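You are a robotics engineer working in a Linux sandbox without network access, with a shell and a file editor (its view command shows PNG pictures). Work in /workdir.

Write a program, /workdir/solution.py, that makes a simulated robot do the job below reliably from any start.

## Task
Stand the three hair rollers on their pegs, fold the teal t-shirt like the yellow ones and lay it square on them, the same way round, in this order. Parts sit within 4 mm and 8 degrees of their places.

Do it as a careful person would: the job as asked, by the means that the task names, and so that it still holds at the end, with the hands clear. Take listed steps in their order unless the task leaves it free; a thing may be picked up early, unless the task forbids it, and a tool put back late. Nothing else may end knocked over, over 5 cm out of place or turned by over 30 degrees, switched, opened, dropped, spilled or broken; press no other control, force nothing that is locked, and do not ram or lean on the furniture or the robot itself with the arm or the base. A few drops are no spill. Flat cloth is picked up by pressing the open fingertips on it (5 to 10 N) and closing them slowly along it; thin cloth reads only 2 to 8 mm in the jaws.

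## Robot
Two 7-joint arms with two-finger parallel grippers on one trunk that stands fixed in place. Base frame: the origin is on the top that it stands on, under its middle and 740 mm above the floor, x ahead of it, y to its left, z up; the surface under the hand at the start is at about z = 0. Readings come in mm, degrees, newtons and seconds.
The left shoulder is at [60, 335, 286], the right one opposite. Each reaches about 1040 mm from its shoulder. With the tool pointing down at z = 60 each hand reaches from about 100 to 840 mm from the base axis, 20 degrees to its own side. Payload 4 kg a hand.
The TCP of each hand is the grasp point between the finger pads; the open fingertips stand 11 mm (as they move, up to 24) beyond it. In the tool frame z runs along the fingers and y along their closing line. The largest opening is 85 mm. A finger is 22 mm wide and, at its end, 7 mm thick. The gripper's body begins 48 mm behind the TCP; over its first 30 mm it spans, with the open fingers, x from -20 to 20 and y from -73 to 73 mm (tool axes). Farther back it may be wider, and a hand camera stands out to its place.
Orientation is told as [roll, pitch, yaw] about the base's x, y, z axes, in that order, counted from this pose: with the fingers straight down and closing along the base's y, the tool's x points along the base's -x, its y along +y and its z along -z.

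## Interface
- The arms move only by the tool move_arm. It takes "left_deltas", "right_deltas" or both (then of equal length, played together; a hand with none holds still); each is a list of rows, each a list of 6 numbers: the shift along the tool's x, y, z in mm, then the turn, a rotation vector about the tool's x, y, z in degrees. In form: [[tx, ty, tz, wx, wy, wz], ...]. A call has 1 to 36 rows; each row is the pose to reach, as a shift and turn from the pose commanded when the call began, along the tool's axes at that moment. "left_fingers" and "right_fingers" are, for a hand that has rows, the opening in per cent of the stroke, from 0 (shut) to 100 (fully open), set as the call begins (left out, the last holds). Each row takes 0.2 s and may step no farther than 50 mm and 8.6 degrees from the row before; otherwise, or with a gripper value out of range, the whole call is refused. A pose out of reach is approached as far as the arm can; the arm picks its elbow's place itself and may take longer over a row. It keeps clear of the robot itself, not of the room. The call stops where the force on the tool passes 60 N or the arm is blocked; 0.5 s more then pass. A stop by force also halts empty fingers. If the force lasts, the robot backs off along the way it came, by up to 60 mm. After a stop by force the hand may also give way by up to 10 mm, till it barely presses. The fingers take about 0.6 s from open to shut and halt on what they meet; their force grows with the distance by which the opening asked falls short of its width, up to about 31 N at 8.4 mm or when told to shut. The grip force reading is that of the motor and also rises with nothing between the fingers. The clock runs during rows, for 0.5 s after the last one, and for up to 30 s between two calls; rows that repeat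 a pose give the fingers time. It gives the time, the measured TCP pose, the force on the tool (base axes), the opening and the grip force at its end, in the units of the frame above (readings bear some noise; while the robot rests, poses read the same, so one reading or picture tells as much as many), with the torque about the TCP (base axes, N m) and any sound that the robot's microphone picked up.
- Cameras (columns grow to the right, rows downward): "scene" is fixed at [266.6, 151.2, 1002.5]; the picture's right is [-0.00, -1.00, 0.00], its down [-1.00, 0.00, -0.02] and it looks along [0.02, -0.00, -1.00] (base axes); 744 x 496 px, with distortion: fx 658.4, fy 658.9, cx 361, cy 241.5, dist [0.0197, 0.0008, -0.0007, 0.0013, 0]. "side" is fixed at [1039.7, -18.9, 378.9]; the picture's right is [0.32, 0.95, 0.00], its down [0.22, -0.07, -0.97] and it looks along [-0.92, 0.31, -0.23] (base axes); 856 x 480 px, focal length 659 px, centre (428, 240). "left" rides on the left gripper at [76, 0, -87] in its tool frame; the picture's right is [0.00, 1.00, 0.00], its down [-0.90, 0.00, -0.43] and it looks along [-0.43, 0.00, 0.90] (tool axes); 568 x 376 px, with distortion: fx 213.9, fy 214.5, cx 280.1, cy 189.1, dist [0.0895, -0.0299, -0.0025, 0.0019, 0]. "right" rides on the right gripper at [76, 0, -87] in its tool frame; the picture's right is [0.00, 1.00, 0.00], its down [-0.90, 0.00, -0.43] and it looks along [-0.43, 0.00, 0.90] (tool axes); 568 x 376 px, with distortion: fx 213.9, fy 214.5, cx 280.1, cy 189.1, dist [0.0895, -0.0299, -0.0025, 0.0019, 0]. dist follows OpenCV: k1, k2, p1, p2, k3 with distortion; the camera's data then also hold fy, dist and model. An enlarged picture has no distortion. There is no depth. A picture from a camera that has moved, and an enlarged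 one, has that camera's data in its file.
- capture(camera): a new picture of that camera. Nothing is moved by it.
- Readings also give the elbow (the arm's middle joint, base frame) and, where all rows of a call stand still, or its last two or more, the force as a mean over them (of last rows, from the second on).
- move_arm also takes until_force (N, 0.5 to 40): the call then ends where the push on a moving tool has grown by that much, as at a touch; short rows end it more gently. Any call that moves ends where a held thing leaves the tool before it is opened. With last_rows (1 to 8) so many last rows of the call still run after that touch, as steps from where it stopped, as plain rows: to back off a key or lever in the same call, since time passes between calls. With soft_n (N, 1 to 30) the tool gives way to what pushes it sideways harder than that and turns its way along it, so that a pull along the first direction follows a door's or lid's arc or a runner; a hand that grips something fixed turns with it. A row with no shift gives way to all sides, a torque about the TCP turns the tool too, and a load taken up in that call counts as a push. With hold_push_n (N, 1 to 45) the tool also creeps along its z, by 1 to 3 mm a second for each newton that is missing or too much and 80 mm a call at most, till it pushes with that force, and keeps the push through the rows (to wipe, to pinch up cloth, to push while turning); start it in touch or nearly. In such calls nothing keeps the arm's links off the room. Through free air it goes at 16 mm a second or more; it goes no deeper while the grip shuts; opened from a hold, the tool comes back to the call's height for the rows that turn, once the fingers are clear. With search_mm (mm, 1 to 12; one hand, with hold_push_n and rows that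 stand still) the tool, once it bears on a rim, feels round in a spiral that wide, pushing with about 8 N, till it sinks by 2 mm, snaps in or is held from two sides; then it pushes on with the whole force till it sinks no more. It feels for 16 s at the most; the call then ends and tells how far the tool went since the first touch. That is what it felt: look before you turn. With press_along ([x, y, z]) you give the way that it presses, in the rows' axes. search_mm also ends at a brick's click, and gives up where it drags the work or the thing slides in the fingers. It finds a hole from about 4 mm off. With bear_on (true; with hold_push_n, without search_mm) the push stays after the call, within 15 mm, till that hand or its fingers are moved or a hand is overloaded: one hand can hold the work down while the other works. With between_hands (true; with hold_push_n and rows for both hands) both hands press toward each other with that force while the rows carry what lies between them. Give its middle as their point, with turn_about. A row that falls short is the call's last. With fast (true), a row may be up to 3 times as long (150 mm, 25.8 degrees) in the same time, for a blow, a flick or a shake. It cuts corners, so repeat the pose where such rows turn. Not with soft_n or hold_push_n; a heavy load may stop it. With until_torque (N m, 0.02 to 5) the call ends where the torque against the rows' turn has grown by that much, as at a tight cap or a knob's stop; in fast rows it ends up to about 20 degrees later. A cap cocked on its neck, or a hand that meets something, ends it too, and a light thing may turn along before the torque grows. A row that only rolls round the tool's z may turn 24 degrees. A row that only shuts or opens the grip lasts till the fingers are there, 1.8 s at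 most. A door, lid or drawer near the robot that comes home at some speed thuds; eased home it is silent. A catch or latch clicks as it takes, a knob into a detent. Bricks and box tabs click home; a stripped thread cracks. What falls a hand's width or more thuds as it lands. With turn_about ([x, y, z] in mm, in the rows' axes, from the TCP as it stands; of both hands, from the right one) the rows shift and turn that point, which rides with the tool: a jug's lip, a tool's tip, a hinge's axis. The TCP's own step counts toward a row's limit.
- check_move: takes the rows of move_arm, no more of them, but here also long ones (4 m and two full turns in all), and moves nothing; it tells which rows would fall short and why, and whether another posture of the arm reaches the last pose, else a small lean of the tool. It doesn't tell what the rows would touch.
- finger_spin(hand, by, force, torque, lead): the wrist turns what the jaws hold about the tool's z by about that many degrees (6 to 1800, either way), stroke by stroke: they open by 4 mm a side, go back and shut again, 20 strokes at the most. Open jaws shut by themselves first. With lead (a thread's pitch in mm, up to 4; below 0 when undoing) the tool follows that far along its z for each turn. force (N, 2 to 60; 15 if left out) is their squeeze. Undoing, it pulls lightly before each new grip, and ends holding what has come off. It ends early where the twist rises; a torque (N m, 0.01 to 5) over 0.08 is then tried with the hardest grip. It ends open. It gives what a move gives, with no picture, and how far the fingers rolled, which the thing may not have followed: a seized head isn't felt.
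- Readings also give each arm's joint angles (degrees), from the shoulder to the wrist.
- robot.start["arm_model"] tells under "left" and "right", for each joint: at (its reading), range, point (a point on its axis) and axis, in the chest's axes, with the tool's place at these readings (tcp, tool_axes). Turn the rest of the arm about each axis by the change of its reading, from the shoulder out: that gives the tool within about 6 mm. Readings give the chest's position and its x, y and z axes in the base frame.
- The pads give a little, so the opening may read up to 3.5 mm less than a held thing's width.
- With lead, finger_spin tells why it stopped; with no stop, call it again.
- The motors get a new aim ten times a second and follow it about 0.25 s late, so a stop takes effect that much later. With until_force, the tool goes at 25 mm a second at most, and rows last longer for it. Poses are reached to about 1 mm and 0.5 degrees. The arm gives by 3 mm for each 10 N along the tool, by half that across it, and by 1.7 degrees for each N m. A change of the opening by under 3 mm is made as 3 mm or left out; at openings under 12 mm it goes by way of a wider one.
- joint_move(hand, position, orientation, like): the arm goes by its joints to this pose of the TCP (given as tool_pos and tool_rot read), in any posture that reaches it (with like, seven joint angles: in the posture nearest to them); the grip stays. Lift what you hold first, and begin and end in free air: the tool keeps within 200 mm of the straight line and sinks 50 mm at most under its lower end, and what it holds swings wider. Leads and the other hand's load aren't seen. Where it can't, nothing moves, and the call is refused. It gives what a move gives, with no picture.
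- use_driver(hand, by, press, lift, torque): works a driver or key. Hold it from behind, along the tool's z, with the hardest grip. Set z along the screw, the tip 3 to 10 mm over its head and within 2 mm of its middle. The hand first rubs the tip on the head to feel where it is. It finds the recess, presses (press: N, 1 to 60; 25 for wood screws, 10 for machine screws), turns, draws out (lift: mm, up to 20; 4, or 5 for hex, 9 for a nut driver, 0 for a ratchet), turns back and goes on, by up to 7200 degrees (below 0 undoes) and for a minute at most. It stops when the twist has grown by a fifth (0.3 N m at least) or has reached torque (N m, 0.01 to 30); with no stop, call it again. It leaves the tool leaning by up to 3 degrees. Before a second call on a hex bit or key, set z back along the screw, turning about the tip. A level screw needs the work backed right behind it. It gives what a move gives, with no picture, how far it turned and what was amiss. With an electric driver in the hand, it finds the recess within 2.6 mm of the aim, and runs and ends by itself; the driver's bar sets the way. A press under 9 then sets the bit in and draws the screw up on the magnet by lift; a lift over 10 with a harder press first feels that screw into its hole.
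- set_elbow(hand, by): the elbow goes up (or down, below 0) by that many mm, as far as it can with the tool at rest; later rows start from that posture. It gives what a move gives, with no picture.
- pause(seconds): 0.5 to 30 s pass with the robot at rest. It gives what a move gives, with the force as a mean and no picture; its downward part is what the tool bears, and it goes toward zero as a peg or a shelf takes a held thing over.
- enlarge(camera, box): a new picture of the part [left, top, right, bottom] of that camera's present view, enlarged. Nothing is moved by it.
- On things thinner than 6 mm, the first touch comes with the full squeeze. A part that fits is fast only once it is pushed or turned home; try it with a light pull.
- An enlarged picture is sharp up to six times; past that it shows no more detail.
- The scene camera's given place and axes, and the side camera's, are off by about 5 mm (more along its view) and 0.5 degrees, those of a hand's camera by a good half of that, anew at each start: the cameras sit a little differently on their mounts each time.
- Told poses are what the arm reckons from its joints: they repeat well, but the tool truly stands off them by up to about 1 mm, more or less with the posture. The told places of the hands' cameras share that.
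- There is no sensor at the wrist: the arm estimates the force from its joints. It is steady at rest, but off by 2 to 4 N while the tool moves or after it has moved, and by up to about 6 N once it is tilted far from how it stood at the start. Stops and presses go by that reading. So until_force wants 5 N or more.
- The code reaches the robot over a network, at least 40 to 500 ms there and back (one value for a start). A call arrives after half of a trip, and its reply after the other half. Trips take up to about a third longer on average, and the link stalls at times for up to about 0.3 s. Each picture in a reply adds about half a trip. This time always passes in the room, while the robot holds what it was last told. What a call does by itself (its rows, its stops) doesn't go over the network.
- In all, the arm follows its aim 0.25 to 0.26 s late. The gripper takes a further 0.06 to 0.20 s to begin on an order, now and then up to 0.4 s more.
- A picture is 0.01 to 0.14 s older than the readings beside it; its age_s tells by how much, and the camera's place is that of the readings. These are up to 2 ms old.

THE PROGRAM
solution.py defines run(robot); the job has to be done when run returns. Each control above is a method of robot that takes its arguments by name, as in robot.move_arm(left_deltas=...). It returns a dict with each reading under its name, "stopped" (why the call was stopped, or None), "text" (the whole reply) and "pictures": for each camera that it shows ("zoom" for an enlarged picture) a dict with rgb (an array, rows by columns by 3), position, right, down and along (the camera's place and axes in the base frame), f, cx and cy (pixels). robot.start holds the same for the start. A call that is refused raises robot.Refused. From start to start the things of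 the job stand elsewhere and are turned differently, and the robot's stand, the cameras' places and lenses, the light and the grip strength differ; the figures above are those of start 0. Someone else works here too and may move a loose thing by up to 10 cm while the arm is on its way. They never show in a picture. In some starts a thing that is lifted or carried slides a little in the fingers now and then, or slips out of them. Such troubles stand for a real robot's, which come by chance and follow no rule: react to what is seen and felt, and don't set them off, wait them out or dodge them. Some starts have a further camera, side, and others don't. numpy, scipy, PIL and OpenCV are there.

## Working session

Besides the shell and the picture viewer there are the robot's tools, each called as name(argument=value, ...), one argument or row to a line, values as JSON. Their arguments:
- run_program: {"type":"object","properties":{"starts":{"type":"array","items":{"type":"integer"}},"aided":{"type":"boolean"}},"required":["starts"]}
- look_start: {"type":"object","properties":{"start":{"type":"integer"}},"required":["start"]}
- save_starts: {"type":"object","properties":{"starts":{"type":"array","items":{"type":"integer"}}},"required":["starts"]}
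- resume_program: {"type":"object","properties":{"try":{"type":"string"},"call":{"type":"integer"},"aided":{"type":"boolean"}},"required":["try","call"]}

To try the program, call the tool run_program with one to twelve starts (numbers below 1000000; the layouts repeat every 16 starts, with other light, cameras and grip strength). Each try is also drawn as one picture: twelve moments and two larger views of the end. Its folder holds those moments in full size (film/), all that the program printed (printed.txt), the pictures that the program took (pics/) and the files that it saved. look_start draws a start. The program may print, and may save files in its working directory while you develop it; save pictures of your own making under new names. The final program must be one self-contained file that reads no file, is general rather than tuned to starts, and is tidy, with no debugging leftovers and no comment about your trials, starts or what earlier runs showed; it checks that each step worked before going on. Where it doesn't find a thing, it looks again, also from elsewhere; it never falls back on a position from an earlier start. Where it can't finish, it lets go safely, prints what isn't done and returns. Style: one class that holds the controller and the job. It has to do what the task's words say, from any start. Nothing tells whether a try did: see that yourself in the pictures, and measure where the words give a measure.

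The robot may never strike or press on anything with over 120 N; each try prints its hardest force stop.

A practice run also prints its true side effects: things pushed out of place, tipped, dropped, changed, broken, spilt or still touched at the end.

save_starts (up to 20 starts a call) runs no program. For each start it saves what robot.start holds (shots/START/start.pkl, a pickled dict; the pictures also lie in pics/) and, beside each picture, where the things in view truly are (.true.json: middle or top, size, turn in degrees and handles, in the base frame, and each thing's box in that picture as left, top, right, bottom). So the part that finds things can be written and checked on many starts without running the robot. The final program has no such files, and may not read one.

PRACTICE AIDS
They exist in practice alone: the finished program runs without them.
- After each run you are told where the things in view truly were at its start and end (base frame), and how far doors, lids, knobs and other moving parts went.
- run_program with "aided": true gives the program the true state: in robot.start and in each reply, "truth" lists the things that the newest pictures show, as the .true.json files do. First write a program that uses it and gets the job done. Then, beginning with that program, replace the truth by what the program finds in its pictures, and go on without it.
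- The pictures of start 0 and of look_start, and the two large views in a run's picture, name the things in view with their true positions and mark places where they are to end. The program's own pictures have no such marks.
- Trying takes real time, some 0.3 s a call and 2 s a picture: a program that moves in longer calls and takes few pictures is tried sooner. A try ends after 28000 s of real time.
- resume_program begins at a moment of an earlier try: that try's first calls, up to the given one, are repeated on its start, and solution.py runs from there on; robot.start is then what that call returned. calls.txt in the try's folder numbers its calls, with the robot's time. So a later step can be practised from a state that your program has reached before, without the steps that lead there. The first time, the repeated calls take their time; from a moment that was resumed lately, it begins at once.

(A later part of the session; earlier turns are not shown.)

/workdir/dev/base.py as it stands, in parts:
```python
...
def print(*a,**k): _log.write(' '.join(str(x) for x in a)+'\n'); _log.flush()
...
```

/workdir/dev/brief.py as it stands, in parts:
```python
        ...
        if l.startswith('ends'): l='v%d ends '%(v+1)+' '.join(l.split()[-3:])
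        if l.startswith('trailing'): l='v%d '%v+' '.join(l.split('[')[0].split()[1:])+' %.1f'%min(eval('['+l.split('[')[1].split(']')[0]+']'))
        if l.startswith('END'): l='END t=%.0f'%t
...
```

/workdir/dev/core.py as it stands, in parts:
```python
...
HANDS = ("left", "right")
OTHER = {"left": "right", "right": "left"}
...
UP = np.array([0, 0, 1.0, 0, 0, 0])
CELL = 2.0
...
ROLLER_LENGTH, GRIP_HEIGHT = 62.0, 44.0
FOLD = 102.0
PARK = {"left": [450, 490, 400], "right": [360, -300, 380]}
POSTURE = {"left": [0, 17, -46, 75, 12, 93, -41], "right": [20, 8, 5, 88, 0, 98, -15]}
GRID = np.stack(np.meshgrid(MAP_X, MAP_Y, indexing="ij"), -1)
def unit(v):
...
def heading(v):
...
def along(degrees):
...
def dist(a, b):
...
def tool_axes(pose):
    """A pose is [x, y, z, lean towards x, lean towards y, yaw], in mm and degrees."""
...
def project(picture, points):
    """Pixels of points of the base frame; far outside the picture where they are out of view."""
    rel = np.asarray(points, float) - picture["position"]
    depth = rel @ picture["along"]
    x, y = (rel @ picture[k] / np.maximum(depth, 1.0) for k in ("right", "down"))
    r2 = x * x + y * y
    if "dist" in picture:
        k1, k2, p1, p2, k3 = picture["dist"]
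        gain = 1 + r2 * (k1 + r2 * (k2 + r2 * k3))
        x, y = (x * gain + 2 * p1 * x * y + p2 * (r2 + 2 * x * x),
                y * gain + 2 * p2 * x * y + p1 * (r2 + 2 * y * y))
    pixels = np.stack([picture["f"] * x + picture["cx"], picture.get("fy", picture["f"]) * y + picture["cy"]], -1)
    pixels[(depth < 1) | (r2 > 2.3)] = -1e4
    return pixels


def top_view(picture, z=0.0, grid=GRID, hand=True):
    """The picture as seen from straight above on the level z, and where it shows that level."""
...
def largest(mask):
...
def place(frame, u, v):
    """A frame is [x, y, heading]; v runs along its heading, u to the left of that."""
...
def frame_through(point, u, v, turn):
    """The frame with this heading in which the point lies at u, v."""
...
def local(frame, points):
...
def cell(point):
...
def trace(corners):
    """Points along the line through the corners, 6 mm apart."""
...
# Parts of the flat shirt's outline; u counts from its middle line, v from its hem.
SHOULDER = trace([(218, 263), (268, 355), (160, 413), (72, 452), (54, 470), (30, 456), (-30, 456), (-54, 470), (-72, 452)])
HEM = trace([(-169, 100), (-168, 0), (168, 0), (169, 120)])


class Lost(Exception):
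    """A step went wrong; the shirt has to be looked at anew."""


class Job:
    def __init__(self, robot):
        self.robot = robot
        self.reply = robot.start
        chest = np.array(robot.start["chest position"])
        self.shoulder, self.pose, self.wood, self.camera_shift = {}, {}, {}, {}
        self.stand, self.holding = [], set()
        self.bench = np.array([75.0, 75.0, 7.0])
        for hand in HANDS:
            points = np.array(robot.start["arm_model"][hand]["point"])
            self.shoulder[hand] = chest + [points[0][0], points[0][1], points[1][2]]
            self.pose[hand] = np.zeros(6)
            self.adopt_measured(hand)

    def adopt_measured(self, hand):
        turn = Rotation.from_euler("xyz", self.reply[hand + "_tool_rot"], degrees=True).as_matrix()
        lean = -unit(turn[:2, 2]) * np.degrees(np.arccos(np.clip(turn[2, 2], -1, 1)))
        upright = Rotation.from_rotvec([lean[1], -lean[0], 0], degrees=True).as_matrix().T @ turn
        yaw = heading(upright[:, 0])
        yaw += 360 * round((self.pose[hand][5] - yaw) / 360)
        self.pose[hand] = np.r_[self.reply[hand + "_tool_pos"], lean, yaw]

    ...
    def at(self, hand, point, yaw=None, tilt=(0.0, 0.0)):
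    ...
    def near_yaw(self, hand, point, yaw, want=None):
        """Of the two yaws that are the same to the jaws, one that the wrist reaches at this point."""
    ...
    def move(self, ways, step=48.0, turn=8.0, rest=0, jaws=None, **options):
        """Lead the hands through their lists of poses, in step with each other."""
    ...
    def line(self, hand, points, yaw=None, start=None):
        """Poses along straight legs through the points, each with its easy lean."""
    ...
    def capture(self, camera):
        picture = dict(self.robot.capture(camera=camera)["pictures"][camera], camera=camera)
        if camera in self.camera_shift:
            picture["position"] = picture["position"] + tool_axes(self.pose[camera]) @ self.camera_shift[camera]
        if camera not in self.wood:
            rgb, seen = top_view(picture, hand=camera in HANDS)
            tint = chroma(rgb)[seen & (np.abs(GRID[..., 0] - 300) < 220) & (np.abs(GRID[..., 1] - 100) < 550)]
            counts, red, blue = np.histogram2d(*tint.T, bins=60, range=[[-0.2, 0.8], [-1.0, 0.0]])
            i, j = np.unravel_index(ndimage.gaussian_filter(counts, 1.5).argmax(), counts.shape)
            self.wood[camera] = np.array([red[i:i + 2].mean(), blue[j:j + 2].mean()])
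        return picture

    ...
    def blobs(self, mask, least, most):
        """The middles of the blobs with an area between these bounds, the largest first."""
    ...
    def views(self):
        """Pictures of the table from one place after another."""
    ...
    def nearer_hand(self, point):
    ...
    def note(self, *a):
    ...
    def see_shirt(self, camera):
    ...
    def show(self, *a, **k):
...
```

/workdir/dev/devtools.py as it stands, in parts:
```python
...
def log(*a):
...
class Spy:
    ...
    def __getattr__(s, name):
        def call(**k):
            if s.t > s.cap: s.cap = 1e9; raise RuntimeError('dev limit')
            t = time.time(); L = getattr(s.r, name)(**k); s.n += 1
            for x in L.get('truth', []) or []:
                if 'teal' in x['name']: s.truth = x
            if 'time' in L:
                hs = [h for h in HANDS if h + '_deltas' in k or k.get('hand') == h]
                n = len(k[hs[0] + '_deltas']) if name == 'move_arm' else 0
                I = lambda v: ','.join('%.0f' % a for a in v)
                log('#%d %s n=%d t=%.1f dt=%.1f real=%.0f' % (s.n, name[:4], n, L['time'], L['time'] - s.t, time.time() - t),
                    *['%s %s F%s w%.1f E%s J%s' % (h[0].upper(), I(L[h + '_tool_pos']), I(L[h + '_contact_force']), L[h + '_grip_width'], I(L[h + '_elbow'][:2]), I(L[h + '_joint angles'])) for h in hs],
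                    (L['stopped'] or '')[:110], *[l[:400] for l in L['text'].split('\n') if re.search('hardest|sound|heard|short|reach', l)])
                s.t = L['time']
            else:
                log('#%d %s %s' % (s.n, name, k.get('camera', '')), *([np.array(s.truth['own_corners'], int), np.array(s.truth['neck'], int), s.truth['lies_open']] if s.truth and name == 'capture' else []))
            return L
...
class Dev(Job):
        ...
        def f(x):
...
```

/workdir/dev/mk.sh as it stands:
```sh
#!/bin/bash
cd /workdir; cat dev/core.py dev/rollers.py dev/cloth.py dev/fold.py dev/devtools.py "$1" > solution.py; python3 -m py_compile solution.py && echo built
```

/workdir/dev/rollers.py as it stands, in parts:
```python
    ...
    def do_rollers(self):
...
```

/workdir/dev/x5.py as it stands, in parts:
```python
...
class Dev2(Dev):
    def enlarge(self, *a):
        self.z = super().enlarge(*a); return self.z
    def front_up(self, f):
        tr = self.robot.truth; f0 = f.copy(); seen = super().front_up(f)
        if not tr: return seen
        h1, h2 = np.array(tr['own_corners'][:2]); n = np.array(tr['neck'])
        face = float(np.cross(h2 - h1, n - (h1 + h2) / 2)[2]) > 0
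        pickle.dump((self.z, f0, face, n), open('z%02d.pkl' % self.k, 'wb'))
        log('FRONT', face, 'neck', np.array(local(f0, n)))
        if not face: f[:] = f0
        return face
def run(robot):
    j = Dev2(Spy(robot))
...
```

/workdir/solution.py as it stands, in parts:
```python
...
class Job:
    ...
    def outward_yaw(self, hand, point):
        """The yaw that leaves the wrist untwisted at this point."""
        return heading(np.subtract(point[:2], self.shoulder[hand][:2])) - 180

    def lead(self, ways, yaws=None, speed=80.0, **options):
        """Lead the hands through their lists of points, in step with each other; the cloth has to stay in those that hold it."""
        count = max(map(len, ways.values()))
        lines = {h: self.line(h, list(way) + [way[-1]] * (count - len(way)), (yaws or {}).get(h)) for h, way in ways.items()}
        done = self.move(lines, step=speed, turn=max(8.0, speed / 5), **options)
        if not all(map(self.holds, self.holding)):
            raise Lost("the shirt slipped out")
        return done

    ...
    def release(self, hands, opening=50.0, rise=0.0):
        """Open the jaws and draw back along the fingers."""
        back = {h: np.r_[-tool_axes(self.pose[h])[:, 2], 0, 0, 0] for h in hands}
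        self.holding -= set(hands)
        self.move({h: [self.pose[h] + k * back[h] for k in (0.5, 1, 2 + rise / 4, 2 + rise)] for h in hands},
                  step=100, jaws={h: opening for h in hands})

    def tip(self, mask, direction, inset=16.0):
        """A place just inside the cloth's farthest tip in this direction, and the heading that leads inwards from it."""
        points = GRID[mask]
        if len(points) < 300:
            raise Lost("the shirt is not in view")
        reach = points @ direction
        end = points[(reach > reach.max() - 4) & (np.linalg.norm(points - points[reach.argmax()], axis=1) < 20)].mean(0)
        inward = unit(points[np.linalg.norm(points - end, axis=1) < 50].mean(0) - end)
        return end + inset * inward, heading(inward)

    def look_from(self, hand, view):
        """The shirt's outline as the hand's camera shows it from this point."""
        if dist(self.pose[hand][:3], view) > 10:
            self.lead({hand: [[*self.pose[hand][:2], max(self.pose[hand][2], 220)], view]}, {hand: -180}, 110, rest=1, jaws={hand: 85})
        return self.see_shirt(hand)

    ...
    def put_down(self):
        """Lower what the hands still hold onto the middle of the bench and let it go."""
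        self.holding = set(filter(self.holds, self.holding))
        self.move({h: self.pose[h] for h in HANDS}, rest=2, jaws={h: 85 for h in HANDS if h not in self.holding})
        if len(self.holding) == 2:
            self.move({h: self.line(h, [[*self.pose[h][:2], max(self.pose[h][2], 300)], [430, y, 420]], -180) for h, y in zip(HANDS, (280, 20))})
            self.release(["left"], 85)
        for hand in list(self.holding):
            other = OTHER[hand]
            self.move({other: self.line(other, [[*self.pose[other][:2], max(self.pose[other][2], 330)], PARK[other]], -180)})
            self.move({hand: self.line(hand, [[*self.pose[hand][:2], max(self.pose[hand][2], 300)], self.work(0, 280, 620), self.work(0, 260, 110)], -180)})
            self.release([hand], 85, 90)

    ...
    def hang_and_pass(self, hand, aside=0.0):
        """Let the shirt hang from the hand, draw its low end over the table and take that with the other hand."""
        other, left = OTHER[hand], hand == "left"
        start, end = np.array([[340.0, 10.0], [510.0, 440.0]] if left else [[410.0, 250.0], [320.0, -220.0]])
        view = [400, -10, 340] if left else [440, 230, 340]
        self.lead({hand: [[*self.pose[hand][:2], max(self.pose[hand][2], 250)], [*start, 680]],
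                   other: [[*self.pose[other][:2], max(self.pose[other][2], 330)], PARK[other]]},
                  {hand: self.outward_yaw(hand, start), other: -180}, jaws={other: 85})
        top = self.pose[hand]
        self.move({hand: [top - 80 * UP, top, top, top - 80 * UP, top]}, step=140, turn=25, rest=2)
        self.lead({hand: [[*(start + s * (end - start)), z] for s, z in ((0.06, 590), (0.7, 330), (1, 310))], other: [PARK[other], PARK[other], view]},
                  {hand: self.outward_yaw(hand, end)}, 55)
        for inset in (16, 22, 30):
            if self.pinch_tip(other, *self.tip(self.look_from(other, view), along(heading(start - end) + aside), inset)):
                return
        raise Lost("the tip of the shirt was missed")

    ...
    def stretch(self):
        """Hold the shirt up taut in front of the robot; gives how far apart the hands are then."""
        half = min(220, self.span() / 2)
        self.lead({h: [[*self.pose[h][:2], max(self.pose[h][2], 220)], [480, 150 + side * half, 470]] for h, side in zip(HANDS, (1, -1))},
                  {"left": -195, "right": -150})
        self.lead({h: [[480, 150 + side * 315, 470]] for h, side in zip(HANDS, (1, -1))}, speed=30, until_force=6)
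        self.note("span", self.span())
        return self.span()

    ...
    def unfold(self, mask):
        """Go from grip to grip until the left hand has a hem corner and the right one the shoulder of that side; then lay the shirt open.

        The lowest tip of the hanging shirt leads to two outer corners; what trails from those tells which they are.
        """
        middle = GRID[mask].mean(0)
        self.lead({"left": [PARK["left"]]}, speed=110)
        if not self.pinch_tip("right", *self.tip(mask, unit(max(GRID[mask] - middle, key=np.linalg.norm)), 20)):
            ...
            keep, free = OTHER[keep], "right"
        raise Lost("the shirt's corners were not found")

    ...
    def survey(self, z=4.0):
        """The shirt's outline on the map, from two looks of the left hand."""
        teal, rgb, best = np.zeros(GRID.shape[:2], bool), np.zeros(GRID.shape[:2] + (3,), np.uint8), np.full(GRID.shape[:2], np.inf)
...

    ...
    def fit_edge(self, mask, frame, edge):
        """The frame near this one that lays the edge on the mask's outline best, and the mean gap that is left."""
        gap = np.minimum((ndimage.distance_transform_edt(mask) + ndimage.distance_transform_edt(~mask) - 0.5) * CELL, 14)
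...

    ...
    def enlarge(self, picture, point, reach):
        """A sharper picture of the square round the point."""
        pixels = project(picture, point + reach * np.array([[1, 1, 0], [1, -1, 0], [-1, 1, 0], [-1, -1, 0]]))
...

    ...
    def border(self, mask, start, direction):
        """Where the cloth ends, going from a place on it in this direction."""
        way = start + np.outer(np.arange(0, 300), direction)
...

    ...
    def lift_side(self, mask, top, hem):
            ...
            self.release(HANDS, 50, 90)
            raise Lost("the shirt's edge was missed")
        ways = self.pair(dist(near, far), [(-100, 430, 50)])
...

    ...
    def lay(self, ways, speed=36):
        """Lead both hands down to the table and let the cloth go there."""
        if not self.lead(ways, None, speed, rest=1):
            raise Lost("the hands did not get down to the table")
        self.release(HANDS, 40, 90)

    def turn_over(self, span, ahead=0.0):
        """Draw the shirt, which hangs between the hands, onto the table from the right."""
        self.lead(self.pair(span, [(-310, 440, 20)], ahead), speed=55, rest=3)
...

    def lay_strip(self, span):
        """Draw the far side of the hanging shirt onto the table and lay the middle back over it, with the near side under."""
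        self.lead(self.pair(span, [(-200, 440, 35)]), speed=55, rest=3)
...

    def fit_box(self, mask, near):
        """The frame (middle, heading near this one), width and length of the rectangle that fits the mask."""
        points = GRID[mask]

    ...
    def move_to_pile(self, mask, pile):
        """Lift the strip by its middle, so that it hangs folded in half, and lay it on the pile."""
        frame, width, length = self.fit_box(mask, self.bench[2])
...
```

```bash
cd /workdir; mkdir -p dev/old022; cp dev/{core,rollers,cloth,fold,devtools,x5}.py dev/old022/
python3 - <<'E'
import re
p='dev/core.py'; s=open(p).read()
s=s.replace('FOLD = 102.0\n','FOLD, PILE_TOP = 87.0, 49.0\n')
s=s.replace('''SHOULDER = trace([(218, 263), (268, 355), (160, 413), (72, 452), (54, 470), (30, 456), (-30, 456), (-54, 470), (-72, 452)])
HEM = trace([(-169, 100), (-168, 0), (168, 0), (169, 120)])


class Lost(Exception):
    """A step went wrong; the shirt has to be looked at anew."""
''','''COLLAR = trace([(72, 452), (54, 470), (30, 456), (-30, 456), (-54, 470), (-72, 452)])
SHOULDER = np.vstack([trace([(218, 263), (268, 355), (160, 413), (72, 452)]), COLLAR])
HEM = trace([(19, 0), (168, 0), (169, 120)])
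''')
s=s.replace('''        self.bench = np.array([75.0, 75.0, 7.0])
''','''        self.bench, self.ahead, self.pile, self.left_turn, self.last_look = None, 0.0, None, 0.0, None
''')
open(p,'w').write(s)
E
cat > dev/cloth.py <<'E'

    # ---- cloth: basic moves

    def outward_yaw(self, hand, point):
        """The yaw that leaves the wrist untwisted at this point."""
        return heading(np.subtract(point[:2], self.shoulder[hand][:2])) - 180

    def left_yaw(self, towards):
        """The yaw with which the cloth leaves the left hand untwisted on this heading."""
        return towards - self.left_turn

    def lead(self, ways, yaws=None, speed=80.0, **options):
        """Lead the hands through their lists of points, in step with each other; the cloth has to stay in those that hold it."""
        count = max(map(len, ways.values()))
        lines = {h: self.line(h, list(way) + [way[-1]] * (count - len(way)), (yaws or {}).get(h)) for h, way in ways.items()}
        done = self.move(lines, step=speed, turn=max(8.0, speed / 5), **options)
        if not all(map(self.holds, self.holding)):
            raise RuntimeError("the shirt slipped out")
        return done

    def above(self, hand, z):
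        """The hand's place, raised to this height if it is lower."""
        return [*self.pose[hand][:2], max(self.pose[hand][2], z)]

    def holds(self, hand, least=0.6):
        return least < self.reply[hand + "_grip_width"] < 30

    def pinch(self, grips, z=0.0):
        """Pinch up the cloth that lies on the level z; grips gives for each hand the place, the yaw and the opening."""
        down = {h: self.level(h, [*p, z + 23], yaw) for h, (p, yaw, _) in grips.items()}
        for pose in down.values():
            lean = np.radians(pose[3:5])
            pose[:3] += [*(-13 * lean), 23 * np.cos(np.hypot(*lean)) + 11 * np.sin(np.hypot(*lean)) - 23]
        if not self.move({h: [*self.line(h, [[*p, z + 130]], yaw), down[h] + 26 * UP] for h, (p, yaw, _) in grips.items()},
                         step=110, turn=22, jaws={h: grip[2] for h, grip in grips.items()}):
            raise RuntimeError("the hands did not get to the shirt")
        self.move(down, step=13)
        self.move({h: [self.pose[h] + k * UP for k in (1.2, 2.4, 3.6)] for h in grips}, jaws={h: 0 for h in grips})
        self.holding |= set(grips)
        if all(self.holds(h, 2.2) for h in grips):
            return True
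        self.release(grips, 60, 70)
        return False

    def release(self, hands, opening=50.0, rise=0.0):
        """Open the jaws and draw back along the fingers."""
        back = {h: np.r_[-tool_axes(self.pose[h])[:, 2], 0, 0, 0] for h in hands}
        self.holding -= set(hands)
        self.move({h: [self.pose[h] + k * back[h] for k in (0.5, 1, 2 + rise / 4, 2 + rise)] for h in hands},
                  step=100, jaws={h: opening for h in hands})

    def is_clear(self, points):
        """Whether these places are on the table and off the pile, the roller board and the robot's feet."""
        first, last = self.stand[0][0], self.stand[2][0]
        pile, board = np.abs(local(self.pile, points)), np.abs(local(np.r_[self.stand[1][0], heading(last - first)], points))
        return ((np.abs(points[..., 0] - 320 - self.ahead / 2) < 215 + self.ahead / 2)
                & ((pile[0] > 135) | (pile[1] > 160)) & ((board[0] > 95) | (board[1] > 260)))

    def tip(self, mask, direction, inset=16.0):
        """A place just inside the cloth's farthest tip in this direction, and the heading that leads inwards from it."""
        points = GRID[mask & self.is_clear(GRID)]
        if len(points) < 300:
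            raise RuntimeError("the shirt is not in view")
        reach = points @ direction
        end = points[(reach > reach.max() - 4) & (np.linalg.norm(points - points[reach.argmax()], axis=1) < 20)].mean(0)
        inward = unit(points[np.linalg.norm(points - end, axis=1) < 50].mean(0) - end)
        return end + inset * inward, heading(inward)

    def look_from(self, hand, view):
        """The shirt's outline as the hand's camera shows it from this point."""
        if dist(self.pose[hand][:3], view) > 10:
            self.lead({hand: [self.above(hand, 220), view]}, {hand: -180}, 110, rest=1, jaws={hand: 85})
        return self.see_shirt(hand)

    def pinch_tip(self, hand, point, inward, z=0.0):
        yaw = self.near_yaw(hand, point, inward, self.outward_yaw(hand, point))
        if hand == "left":
            self.left_turn = round(inward - yaw) % 360
        return self.pinch({hand: (point, yaw, 38)}, z)

    def put_down(self):
        """Lower what the hands still hold onto the middle of the bench and let it go."""
        self.holding = set(filter(self.holds, self.holding))
        self.move({h: self.pose[h] for h in HANDS}, rest=2, jaws={h: 85 for h in HANDS if h not in self.holding})
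        if len(self.holding) == 2:
            self.move({h: self.line(h, [self.above(h, 300), [430, y, 420]], -180) for h, y in zip(HANDS, (280, 20))})
            self.release(["left"], 85)
        for hand in list(self.holding):
            other = OTHER[hand]
            self.move({other: self.line(other, [self.above(other, 330), PARK[other]], -180)})
            self.move({hand: self.line(hand, [self.above(hand, 300), [470, 60, 600], self.work(0, 260, 110)], -180)})
            self.release([hand], 85, 90)

    # ---- cloth: unfolding

    def hang_and_pass(self, hand, aside=0.0):
        """Let the shirt hang from the hand, draw its low end over the table and take that with the other hand."""
        other, left = OTHER[hand], hand == "left"
        start, end = np.array([[455.0, -95.0], [490.0, 440.0]] if left else [[410.0, 250.0], [320.0 + self.ahead, -220.0]])
        view = [420, -10, 340] if left else [440, 230, 340]
        yaws = [self.left_yaw(-95) if left else self.outward_yaw(hand, p) for p in (start, end)]
        self.lead({hand: [self.above(hand, 250), [*start, 670]], other: [self.above(other, 330), PARK[other]]},
                  {hand: yaws[0], other: -180}, jaws={other: 85})
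        top = self.pose[hand]
        self.move({hand: [top - 70 * UP, top, top, top - 70 * UP, top]}, step=140, turn=25, rest=2)
        if not self.lead({hand: [[*(start + s * (end - start)), z] for s, z in ((0.08, 590), (0.7, 330), (1, 310))],
                          other: [PARK[other], PARK[other], view]}, {hand: yaws[1]}, 55):
            raise RuntimeError("the arms were in each other's way")
        for inset in (16, 22, 30):
            if self.pinch_tip(other, *self.tip(self.look_from(other, view), along(heading(start - end) + aside), inset)):
                return
        raise RuntimeError("the tip of the shirt was missed")

    def span(self):
        return dist(self.pose["left"][:3], self.pose["right"][:3])

    def keep_in(self, hand):
        """Bring the hands near each other and leave the shirt to this one."""
        self.lead({"left": [[450, 320, 400]], "right": [[420, 30, 400]]}, {"right": -160})
        self.release([OTHER[hand]], 70)

    def stretch(self):
        """Hold the shirt up taut in front of the robot; gives how far apart the hands are then."""
        half, x = min(220, self.span() / 2), 480 + 0.8 * self.ahead
        self.lead({h: [self.above(h, 220), [x, 150 + side * half, 470]] for h, side in zip(HANDS, (1, -1))},
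                  {"left": self.left_yaw(-90), "right": -150})
        self.lead({h: [[x, 150 + side * 280, 470]] for h, side in zip(HANDS, (1, -1))}, speed=30, until_force=6)
        self.note("span", self.span())
        return self.span()

    def draw_out(self):
        """Draw the stretched shirt onto the table, free the right hand and look.

        Gives the outline, and the shirt's frame if what trails is the sleeve of the side that the left hand holds.
        """
        half = self.span() / 2 - 6
        ways = {"left": [[500, 150 + half, 400], [350, 345, 230], [220, 280, 125]],
                "right": [[500, 150 - half, 400], [350, -150, 230], [185, -175, 130]]}
        self.lead({h: np.add(way, [self.ahead, 0, 0]) for h, way in ways.items()}, speed=45)
        self.release(["right"], 70)
        self.lead({"left": [[220 + self.ahead, 262, 190]], "right": [self.above("right", 230)]})
        mask = self.look_from("right", [490 + 0.6 * self.ahead, 90, 380])
        end, _ = self.tip(mask, along(0), 0)
        frame, gap = self.fit_edge(mask, frame_through(end, 268, 355, -42), SHOULDER[:-4])
        _, mirrored_gap = self.fit_edge(mask, frame_through(end, -268, 355, 42), SHOULDER[:-4] * [-1, 1])
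        self.note("trailing", gap, mirrored_gap)
        return mask, frame if gap < min(mirrored_gap, 5.6) else None

    def pick_up(self, mask):
        """Take the shirt with the right hand, by a tip that lies on the bare table, or else off the pile."""
        self.lead({"left": [PARK["left"]]}, {"left": -180}, 110)
        points = GRID[mask & self.is_clear(GRID)]
        if len(points) > 600:
            return self.pinch_tip("right", *self.tip(mask, unit(max(points - GRID[mask].mean(0), key=np.linalg.norm)), 20))
        hand = self.nearer_hand(self.pile[:2])
        return mask.any() and self.pinch_tip(hand, GRID[mask].mean(0), self.pile[2], PILE_TOP + 12)

    def unfold(self):
        """Go from grip to grip until the left hand has a hem corner and the right one the shoulder of that side; then lay the shirt open.

        The lowest tip of the hanging shirt leads to two opposite corners; what trails from those tells which they are.
        """
        by_corner = False
        for aside in (0, 0, 30, -30, 0, 30):
            if "left" not in self.holding:
                self.hang_and_pass("right", aside)
                if not by_corner:
                    self.keep_in("left")
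            if "right" not in self.holding:
                self.hang_and_pass("left")
            by_corner = self.stretch() > 505
            if not by_corner:
                self.keep_in("right")
                continue
            mask, frame = self.draw_out()
            if frame is not None:
                shoulder = self.border(mask, place(frame, 114, 380), along(frame[2])) - 22 * along(frame[2])
                if self.pinch({"right": (shoulder, frame[2], 38)}):
                    self.lead({"left": [[240 + self.ahead, 280, 300], [430, 300, 430]], "right": [self.above("right", 200), [340, -10, 430]]},
                              {"left": self.left_yaw(-110), "right": -110}, 60)
                    return self.turn_over(self.hold_up(402), 40)
            elif self.pinch_tip("right", *self.tip(mask, along(-25))):
                self.release(["left"], 70)
        raise RuntimeError("the shirt's corners were not found")
E
cat > dev/fold.py <<'E'

    # ---- cloth: seeing it on the table

    def work(self, u, v, z):
        return [*place(self.bench, u, v), z]

    def survey(self):
        """The shirt's outline on the map, from two looks of the left hand."""
        teal, best = np.zeros(GRID.shape[:2], bool), np.full(GRID.shape[:2], np.inf)
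        rgb = np.zeros(GRID.shape[:2] + (3,), np.uint8)  # DEV
        self.lead({"left": [self.above("left", 230), self.work(14, 339, 400)], "right": [self.above("right", 230), PARK["right"]]},
                  {"left": self.bench[2] - 187, "right": -180}, 110, rest=1, jaws={h: 85 for h in HANDS})
        for hand in HANDS:
            if abs(self.reply[hand + "_joint angles"][0] - POSTURE[hand][0]) > 65:
                self.reset_posture(hand)
        for point in (None, self.work(-12, 140, 290)):
            if point:
                self.lead({"left": [point]}, speed=110, rest=1)
            self.last_look = picture = self.capture("left")
            slant = np.linalg.norm(GRID - picture["position"][:2], axis=-1) / picture["position"][2]
            better = top_view(picture, 4.0)[1] & (slant < best)
            teal[better], best[better] = self.mask(picture, "teal", 4.0)[better], slant[better]
            rgb[better] = top_view(picture, 4.0)[0][better]  # DEV
        self.seen_rgb = rgb  # DEV
        return ndimage.binary_fill_holes(largest(ndimage.binary_closing(teal, iterations=3)))

    def reset_posture(self, hand):
        try:
            self.reply = self.robot.joint_move(hand=hand, position=list(self.reply[hand + "_tool_pos"]),
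                                               orientation=list(self.reply[hand + "_tool_rot"]), like=POSTURE[hand])
        except self.robot.Refused:
            return
        self.adopt_measured(hand)

    def fit_edge(self, mask, frame, edge):
        """The frame near this one that lays the edge on the mask's outline best, and the mean gap that is left."""
        gap = np.minimum((ndimage.distance_transform_edt(mask) + ndimage.distance_transform_edt(~mask) - 0.5) * CELL, 14)
        middle = edge.mean(0)
        du, dv = (a.ravel() for a in np.meshgrid(np.arange(-66, 67, 3.0), np.arange(-54, 55, 3.0)))
        middles = place(frame, middle[0] + du, middle[1] + dv)
        turns = np.arange(-24, 25, 3.0)
        gaps = np.array([gap[cell(middles[:, None] + place(np.array([0, 0, frame[2] + t]), *(edge - middle).T))].mean(1) for t in turns])
        i, k = np.unravel_index((gaps + (du ** 2 + dv ** 2) / 5000 + turns[:, None] ** 2 / 800).argmin(), gaps.shape)
        return frame_through(middles[k], *middle, frame[2] + turns[i]), gaps[i, k]

    def fit_box(self, mask, near):
        """The frame (middle, heading near this one), width and length of the rectangle that fits the mask."""
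        points = GRID[mask]

        def bounds(h):
            return np.percentile(local(np.array([0, 0, h]), points), [2, 98], axis=1)
        h = min(near + np.arange(-44, 45), key=lambda h: np.diff(bounds(h), axis=0).prod())
        low, high = bounds(h)
        return np.r_[place(np.array([0, 0, h]), *(low + high) / 2), h], *((high - low) / 0.96)

    def border(self, mask, start, direction):
        """Where the cloth ends, going from a place on it in this direction."""
        way = start + np.outer(np.arange(0, 300), direction)
        return way[np.argmin(np.r_[mask[cell(way)][:-1], False])]

    def enlarge(self, picture, point, reach):
        """A sharper picture of the square round the point."""
        pixels = project(picture, point + reach * np.array([[1, 1, 0], [1, -1, 0], [-1, 1, 0], [-1, -1, 0]]))
        size = np.array(picture["rgb"].shape[1::-1])
        box = np.r_[np.clip(pixels.min(0), 0, size - 40), np.clip(pixels.max(0), 40, size)]
        return self.robot.enlarge(camera=picture["camera"], box=[int(v) for v in box])["pictures"]["zoom"]

    def neckline(self, picture, point, towards, z):
        """How plainly the stitched arc of a front neckline shows round the point, open towards this heading."""
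        steps = np.arange(-110.0, 111.0)
        rgb, _ = top_view(picture, z, place(np.r_[point, towards], *np.meshgrid(steps, steps)), hand=False)
        level = cv2.GaussianBlur(np.log(rgb[..., 1] + np.float32(5)), (0, 0), 1.3)
        shifts = np.stack(np.meshgrid(np.arange(-24, 25, 1.5), np.arange(-15, 25, 1.5)), -1).reshape(-1, 1, 2)
        rays = along(np.linspace(-140, -25, 48)).T
        scores = []
        for radii in itertools.product((55, 60, 65), (50, 57, 63)):
            inner, on, outer = (cv2.remap(level, *np.moveaxis(110 + shifts + rays * np.add(radii, d), -1, 0).astype(np.float32), cv2.INTER_LINEAR)
                                for d in (-5.5, 0, 5.5))
            dark = np.clip(np.minimum(inner, outer) - on, -0.03, 0.06).reshape(len(shifts), 8, -1).mean(2)
            scores.append(np.sort(dark, 1)[:, 2:6].mean(1).max())
        return 100 * max(scores)

    def frontness(self, top):
        """How plainly the front neckline shows on the shirt that was just surveyed; top is its frame at the collar."""
        zoom = self.enlarge(self.last_look, np.r_[place(top, 0, 430), 4], 95)
        return self.neckline(zoom, place(top, 0, 460), top[2], 4)

    def look_at_pile(self, point):
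        hand = self.nearer_hand(point)
        self.lead({h: [self.above(h, 250), [point[0] - 25, point[1], 380] if h == hand else PARK[h]] for h in HANDS},
                  {h: -180 for h in HANDS}, 110, rest=1, jaws={hand: 85})
        return self.capture(hand)

    def find_pile(self):
        """Look at the yellow shirts from above; their frame heads from the collar to the fold."""
        def hints():
            if self.pile is not None:
                yield self.pile[:2]
            for picture in self.views():
                yield from self.blobs(self.mask(picture, "yellow", PILE_TOP), 6000, 90000)[:1]
        for hint in hints():
            for _ in range(3):
                picture = self.look_at_pile(hint)
                mask = ndimage.binary_fill_holes(largest(self.mask(picture, "yellow", PILE_TOP - 4)))
                if mask.sum() * CELL ** 2 < 6000:
                    break
                frame, width, length = self.fit_box(mask, 0 if self.pile is None else self.pile[2])
                self.note("pile", frame, width, length)
                self.show(top_view(picture, 45)[0], mask)
                if dist(hint, frame[:2]) < 45 and 180 < min(width, length) and max(width, length) < 260:
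                    if self.pile is None:
                        zoom = self.enlarge(picture, np.r_[frame[:2], PILE_TOP], 150)
                        ends = {h: self.neckline(zoom, frame[:2] - 100 * along(h), h + 180, PILE_TOP - 2) for h in frame[2] + [0, 90, 180, -90]}
                        self.note("collar", list(ends.items()))
                        frame[2] = max(ends, key=ends.get)
                    self.pile = frame
                    return
                hint = frame[:2]
        raise RuntimeError("the yellow shirts were not found")

    # ---- cloth: folding

    def choose_bench(self):
        """The shirt is folded between the arms, or farther out and crosswise where it would sweep over the rollers."""
        self.bench, self.ahead = np.array([75.0, 75.0, 7.0]), 0.0
        if local(self.bench, self.stand[1][0])[0] < 150:
            self.bench, self.ahead = np.array([455.0, -130.0, 90.0]), 190.0

    def pair(self, span, rows, lead=0.0):
        """Ways for the hands that hold the shirt along the bench; each row is u, the height and a shift along the bench."""
        return {"left": [self.work(u + lead, 250 + span / 2 + out, z) for u, z, out in rows],
                "right": [self.work(u, 250 - span / 2 + out, z) for u, z, out in rows]}

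    def hold_up(self, length):
        """Bring the held edge of this length over the bench and draw it just taut; gives the span of the hands."""
        rows = [(-100, 430, 50)]
        self.lead(self.pair(min(self.span(), length - 40), rows), {"left": self.left_yaw(self.bench[2] - 180), "right": self.bench[2] - 180}, 60)
        slack = self.lead(self.pair(length + 20, rows), speed=20, until_force=5)
        self.note("span", self.span(), length)
        return self.span() - (0 if slack else 10)

    def lift(self, near, far, opening):
        """Lift the shirt with the right hand at its shoulder and the left one at its hem; gives the span of the hands."""
        far = next(filter(self.is_clear, np.linspace(far, near, 100)), far)
        self.note("grips", near, far)
        yaw, self.left_turn = heading(far - near) - 180, 0
        if not self.pinch({"right": (near, yaw, 40), "left": (far, yaw, opening)}):
            raise RuntimeError("the shirt's edge was missed")
        self.lead({"right": [[*near, 200]], "left": [[*far, 200]]}, speed=60)
        return self.hold_up(max(dist(near, far), 380))

    def lay(self, ways, speed):
        """Lead both hands down to the table and let the cloth go there."""
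        if not self.lead(ways, None, speed, rest=1):
            raise RuntimeError("the hands did not get down to the table")
        self.release(HANDS, 40, 90)

    def turn_over(self, span, lead):
        """Draw the shirt, which hangs between the hands, onto the table from the right."""
        self.lead(self.pair(span, [(-300, 445, 20)], lead), speed=55, rest=3)
        self.capture("side")  # DEV
        self.lay(self.pair(span, [(-260, 400, 15), (-100, 235, 6), (70, 70, 0), (106, 34, 0)], lead), 36)

    def lay_strip(self, span):
        """Draw the far side of the hanging shirt onto the table and lay the middle back over it, with the near side under."""
        self.lead(self.pair(span, [(-200, 430, 35)]), speed=55, rest=3)
        self.lead(self.pair(span, [(-160, 385, 35), (20, 255, 35), (122, 190, 35)]), speed=30, rest=2)
        self.lay(self.pair(span, [(72, 186, 32), (27, 160, 30), (-43, 97, 26), (-77, 40, 24)]), 24)

    def fold_sides(self, mask, slack):
        """Turn the shirt over until it lies smooth with its front up, and fold both sides under; False if it does not lie open."""
        before = np.inf
        for flips in range(6):
            frame = frame_through(GRID[mask].mean(0), 40, 245, self.bench[2] + 180)
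            (top, top_gap), (hem, hem_gap) = self.fit_edge(mask, frame, SHOULDER[22:]), self.fit_edge(mask, frame, HEM)
            length = dist(place(top, FOLD, 440), place(hem, FOLD, 0))
            self.note("ends", top, hem, top_gap, hem_gap, length)
            self.show(self.seen_rgb, mask, lines=[place(top, *SHOULDER[22:].T), place(hem, *HEM.T)])
            if top_gap > 6.5:
                return False
            front = self.frontness(top)
            up, down = along(top[2]), -along(hem[2])
            if (front > 3.6 or front > max(before + 0.6, 2.4)) and max(top_gap - 1, hem_gap) < 3.2 + slack + flips / 2 and 410 < length < 480:
                self.lay_strip(self.lift(self.border(mask, place(top, FOLD + 2, 390), up) - 24 * up,
                                         self.border(mask, place(hem, FOLD, 60), down) - 24 * down, 50))
                return True
            corner = place(hem, 150, 28) if hem_gap < 4.5 else self.tip(mask, along(self.bench[2] - 50), 22)[0]
            self.turn_over(self.lift(self.border(mask, place(top, 116, 380), up) - 22 * up, corner, 44), 35)
            mask, before = self.survey(), front
        return False

    def check_strip(self, mask, slack):
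        """The frame of the folded strip, with its origin at the collar, if it is straight, of the right width and front up."""
        frame, width, length = self.fit_box(mask, self.bench[2])
        u, v = local(frame, GRID[mask])
        rows = [u[np.abs(v - at) < 10] for at in np.linspace(50 - length / 2, length / 2 - 30, 16)]
        crooked = np.abs(np.array([(-row.min(), row.max()) for row in rows if len(row)]) - 92).max()
        frame[:2] = place(frame, 0, np.percentile(v, 0.3))
        top, _ = self.fit_edge(mask, frame_through(frame[:2], 0, 470, frame[2] + 180), COLLAR)
        off, front = abs(local(frame, place(top, 0, 456))[0]), self.frontness(top)
        self.note("strip", frame, width, length, crooked, off, front)
        self.show(self.seen_rgb, mask, lines=[place(top, *COLLAR.T)])
        return frame if max(crooked, off) < 16 + 4 * slack and 430 < length < 495 and front > 2.6 else None

    def move_to_pile(self, strip):
        """Lift the strip by its middle, so that it hangs folded in half, and lay it on the pile."""
        pile = self.pile
        sides = {"left": 74, "right": -74}
        if abs(pile[2] - strip[2]) > 50 or any(dist(pile[:2], self.shoulder[h][:2]) > 780 for h in HANDS):
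            sides = {self.nearer_hand(pile[:2]): 0}
        grips = {h: (place(strip, u, 242), strip[2] - 270, 50) for h, u in sides.items()}
        if not self.pinch(grips, 1):
            return False
        self.lead({h: [[*p, 150], [*p, 320]] for h, (p, _, _) in grips.items()}, speed=32)
        self.capture("side")  # DEV
        if len(sides) == 1:
            self.lead({h: [[*(place(pile, 0, -250) + place(strip, 0, 242)) / 2, 370]] for h in sides}, speed=45)
        self.lead({h: [[*place(pile, u, -135), 320]] for h, u in sides.items()}, {h: pile[2] - 270 for h in sides}, 45, rest=3)
        self.move({h: [self.at(h, [*place(pile, u, v), PILE_TOP + z], None, -tilt * along(pile[2]))
                       for v, z, tilt in ((-120, 236, 0), (-70, 186, 5), (30, 101, 15), (105, 38, 25))]
                   for h, u in sides.items()}, step=28, rest=1)
        self.capture("side")  # DEV
        self.release(sides, 44, 90)
        return True

    def lies_on_pile(self):
        """Whether the folded shirt covers the pile squarely, with its collar at their collars."""
        picture, z = self.look_at_pile(self.pile[:2]), PILE_TOP + 17
        mask = ndimage.binary_fill_holes(largest(self.mask(picture, "teal", z)))
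        if not mask.any():
            return False
        edges = np.percentile(local(self.pile, GRID[mask]), [0.3, 99.7], axis=1)
        zoom = self.enlarge(picture, np.r_[self.pile[:2], z], 160)
        front = self.neckline(zoom, place(self.pile, 0, -118), self.pile[2] + 180, z)
        self.note("final", edges, front)
        self.end_zoom = zoom  # DEV
        return np.abs(np.abs(edges) - [105, 118]).max() < 25 and np.abs(np.diff(edges, axis=0) - [210, 238]).max() < 27 and front > 2

    def do_shirt(self):
        self.choose_bench()
        self.find_pile()
        slack = 0.0
        for attempt in range(12):
            try:
                if self.holding:
                    self.unfold()
                mask = self.survey()
                if not mask.any():
                    raise RuntimeError("the teal shirt was not found")
                if not self.fold_sides(mask, slack):
                    self.pick_up(self.survey() if attempt else mask)
                    continue
                mask = self.survey()
                self.capture("side")  # DEV
                strip = self.check_strip(mask, slack)
                slack += 1
                if strip is None:
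                    frame, width, length = self.fit_box(mask, self.bench[2])
                    self.turn_over(self.lift(*(place(frame, 14 - width / 2, v) for v in (52 - length / 2, length / 2 - 26)), 40), 0)
                    continue
                self.find_pile()
                if self.move_to_pile(strip) and self.lies_on_pile():
                    return
                if self.end_zoom is not None: return  # DEV
            except RuntimeError as trouble:
                self.note("LOST", trouble)
                self.holding = set(filter(self.holds, self.holding))
                if len(self.holding) != 1 or "slipped" not in str(trouble):
                    self.put_down()
        raise RuntimeError("the teal shirt is not folded on the pile")
E
python3 - <<'E'
p='/workdir/dev/devtools.py'; s=open(p).read()
s=s.replace("raise RuntimeError('dev limit')","raise TimeoutError('dev limit')").replace("    k = 0\n","    k = 0\n    end_zoom = None\n")
s+='''    def enlarge(self, *a):
        self.z = super().enlarge(*a); return self.z
    def frontness(self, f):
        tr = self.robot.truth; score = super().frontness(f); face, n = None, np.zeros(3)
        if tr:
            h1, h2 = np.array(tr['own_corners'][:2]); n = np.array(tr['neck'])
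            face = float(np.cross(h2 - h1, n - (h1 + h2) / 2)[2]) > 0
        self.nz = getattr(self, 'nz', 0) + 1
        pickle.dump((self.z, f.copy(), bool(face), n), open('z%02d.pkl' % self.nz, 'wb'))
        log('FRONT %.1f' % score, {None: '?', True: 'F', False: 'B'}[face], *(['%.0f' % local(f, n)[0]] if tr else []))
        return score
'''
open(p,'w').write(s)
E
cat > dev/x7.py <<'E'

def run(robot):
    j = Dev(Spy(robot))
    try:
        j.robot.cap = 200
        j.do_rollers(); log('ROLLERS %.0f' % j.robot.t); j.robot.cap = j.robot.t + 300
        j.do_shirt()
        j.capture('side'); log('END', j.robot.truth)
        pickle.dump(j.end_zoom, open('end.pkl', 'wb'))
    except (RuntimeError, TimeoutError) as e:
        log('FAILED', e); print(e)
E
dev/mk.sh dev/x7.py
```

```text
built
```

```bash
cd /workdir; cut -c1-260 runs/012_start104/log.txt | head -40; cat runs/012_start104/printed.txt | tail -5
```

```text
#1 capture scene [[247, 139, 3], [162, 122, 20], [158, 244, 1], [228, 66, 1]] [81, 191, 3] 0.17
#2 move n=5 t=2.3 dt=2.3 real=2 R 303,-131,270 F-2,-0,-0 w85.2 E10,-50 J-82,-42,-75,106,-38,90,-150 
#3 set_ n=0 t=4.1 dt=1.8 real=1 R 303,-131,270 F-2,2,-0 w85.2 E18,-166 J-80,-23,-94,106,-22,76,-171  right hand out of reach, approached as far as the arm can: row 1
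#4 capture right [[247, 139, 3], [162, 122, 20], [158, 244, 1], [228, 66, 1]] [81, 191, 3] 0.17
stand [[[186.9, -159.6], False], [[240.8, -156.1], False], [[295.5, -152.4], False]] 1.83
#5 capture scene [[247, 139, 3], [162, 122, 20], [158, 244, 1], [228, 66, 1]] [81, 191, 3] 0.17
#6 move n=3 t=6.6 dt=2.5 real=1 R 166,-81,165 F-2,-0,0 w85.2 E-43,-203 J-56,-22,-102,128,-28,51,-164 
#7 set_ n=0 t=8.1 dt=1.5 real=1 R 167,-80,165 F-3,1,0 w85.2 E-4,-232 J-64,-15,-116,128,-19,47,-175  right hand out of reach, approached as far as the arm can: row 1
#8 capture right [[247, 139, 3], [162, 122, 20], [158, 244, 1], [228, 66, 1]] [81, 191, 3] 0.17
loose [[113.8, -129.5]]
#9 move n=9 t=10.2 dt=2.1 real=2 R 152,-120,164 F-3,-0,1 w85.2 E-137,-84 J-53,-48,-75,130,-42,76,-175  right hand out of reach, approached as far as the arm can: row 3 (row 3: the arm would meet the robot's body; short by 8.0 mm and 8.0 degrees)
#10 set_ n=0 t=11.2 dt=1.0 real=1 R 152,-120,165 F-3,-0,1 w85.2 E-136,-84 J-53,-48,-75,129,-42,76,-175  right hand out of reach, approached as far as the arm can: row 1
#11 capture right [[247, 139, 3], [162, 122, 20], [158, 244, 1], [228, 66, 1]] [81, 191, 3] 0.17
camera [-0.8, -2.2, 0.0]
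#12 move n=5 t=13.4 dt=2.2 real=1 R 167,-76,166 F-2,0,-0 w85.2 E-109,-132 J-52,-37,-85,127,-42,64,-146 
#13 set_ n=0 t=15.3 dt=1.9 real=2 R 167,-76,165 F-1,-0,-0 w85.2 E-14,-221 J-62,-17,-113,127,-22,48,-172  right hand out of reach, approached as far as the arm can: row 1
#14 capture right [[247, 139, 3], [162, 122, 20], [158, 244, 1], [228, 66, 1]] [81, 191, 3] 0.17
loose [[115.8, -130.4]]
#15 move n=4 t=17.2 dt=1.9 real=2 R 115,-131,100 F-2,-0,2 w50.0 E-50,-128 J-65,-32,-108,138,-42,52,-156 
#16 move n=4 t=18.8 dt=1.6 real=1 R 115,-130,52 F-1,1,1 w50.0 E-27,-75 J-74,-39,-118,141,-55,46,-144 
#17 move n=4 t=20.7 dt=1.9 real=3 R 115,-130,52 F-1,0,1 w29.2 E-27,-75 J-74,-39,-118,141,-55,46,-144 
#18 move n=3 t=22.0 dt=1.3 real=3 R 116,-131,162 F-2,1,0 w29.2 E-91,-169 J-50,-31,-88,132,-34,66,-162 
#19 move n=5 t=23.7 dt=1.7 real=3 R 256,-130,175 F-2,0,-1 w29.2 E-16,-111 J-74,-32,-89,125,-38,62,-151 
#20 capture right [[247, 139, 3], [162, 122, 20], [158, 244, 1], [228, 66, 1]] [81, 191, 3] 0.17
pegs [[187.7, -161.6], [242.3, -157.9], [325.8, -42.5]]
#21 move n=6 t=26.0 dt=2.3 real=4 R 187,-162,126 F-2,-0,1 w29.2 E-6,-90 J-78,-35,-96,134,-40,61,-147 
#22 move n=6 t=29.3 dt=3.3 real=6 R 187,-162,72 F-2,0,3 w29.2 E30,-46 J-87,-42,-106,138,-52,54,-137 stopped in row 6 (right hand): the force on the tool changed by as much as was asked; the commanded pose now l
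depth 28.2
#23 move n=3 t=30.8 dt=1.5 real=2 R 188,-161,72 F-2,1,2 w46.5 E30,-46 J-87,-42,-106,138,-52,54,-137 
#24 move n=2 t=31.9 dt=1.1 real=1 R 187,-162,152 F-2,0,0 w46.5 E-20,-110 J-73,-33,-90,131,-35,65,-151 
#25 move n=5 t=33.7 dt=1.8 real=2 R 316,-137,269 F-3,-1,2 w46.5 E19,-113 J-82,-31,-86,106,-30,80,-162 
#26 set_ n=0 t=35.1 dt=1.4 real=1 R 316,-137,269 F-2,2,2 w46.5 E29,-171 J-83,-22,-96,106,-22,75,-173  right hand out of reach, approached as far as the arm can: row 1
#27 capture right [[247, 139, 3], [162, 122, 20], [158, 244, 1], [228, 66, 1]] [81, 191, 3] 0.17
stand [[[296.4, -154.2], False], [[242.1, -158.0], False], [[186.9, -161.3], True]] 2.76
#28 capture scene [[247, 139, 3], [162, 122, 20], [158, 244, 1], [228, 66, 1]] [81, 191, 3] 0.17
#29 move n=5 t=38.1 dt=3.0 real=2 R 135,-149,165 F-1,0,1 w46.5 E-96,-163 J-50,-32,-87,130,-29,65,-150 
#30 set_ n=0 t=39.9 dt=1.8 real=2 R 135,-148,165 F-1,1,0 w46.5 E-26,-228 J-56,-18,-106,130,-16,57,-170  right hand out of reach, approached as far as the arm can: row 1
#31 capture right [[247, 139, 3], [162, 122, 20], [158, 244, 1], [228, 66, 1]] [81, 191, 3] 0.17
loose [[40.0, -146.4], [87.3, -202.6]]
#32 move n=6 t=42.3 dt=2.4 real=2 R 88,-201,100 F-2,-1,2 w50.5 E152,14 J-107,-57,-102,140,-43,84,-135 
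not all hair rollers are on their pegs
```

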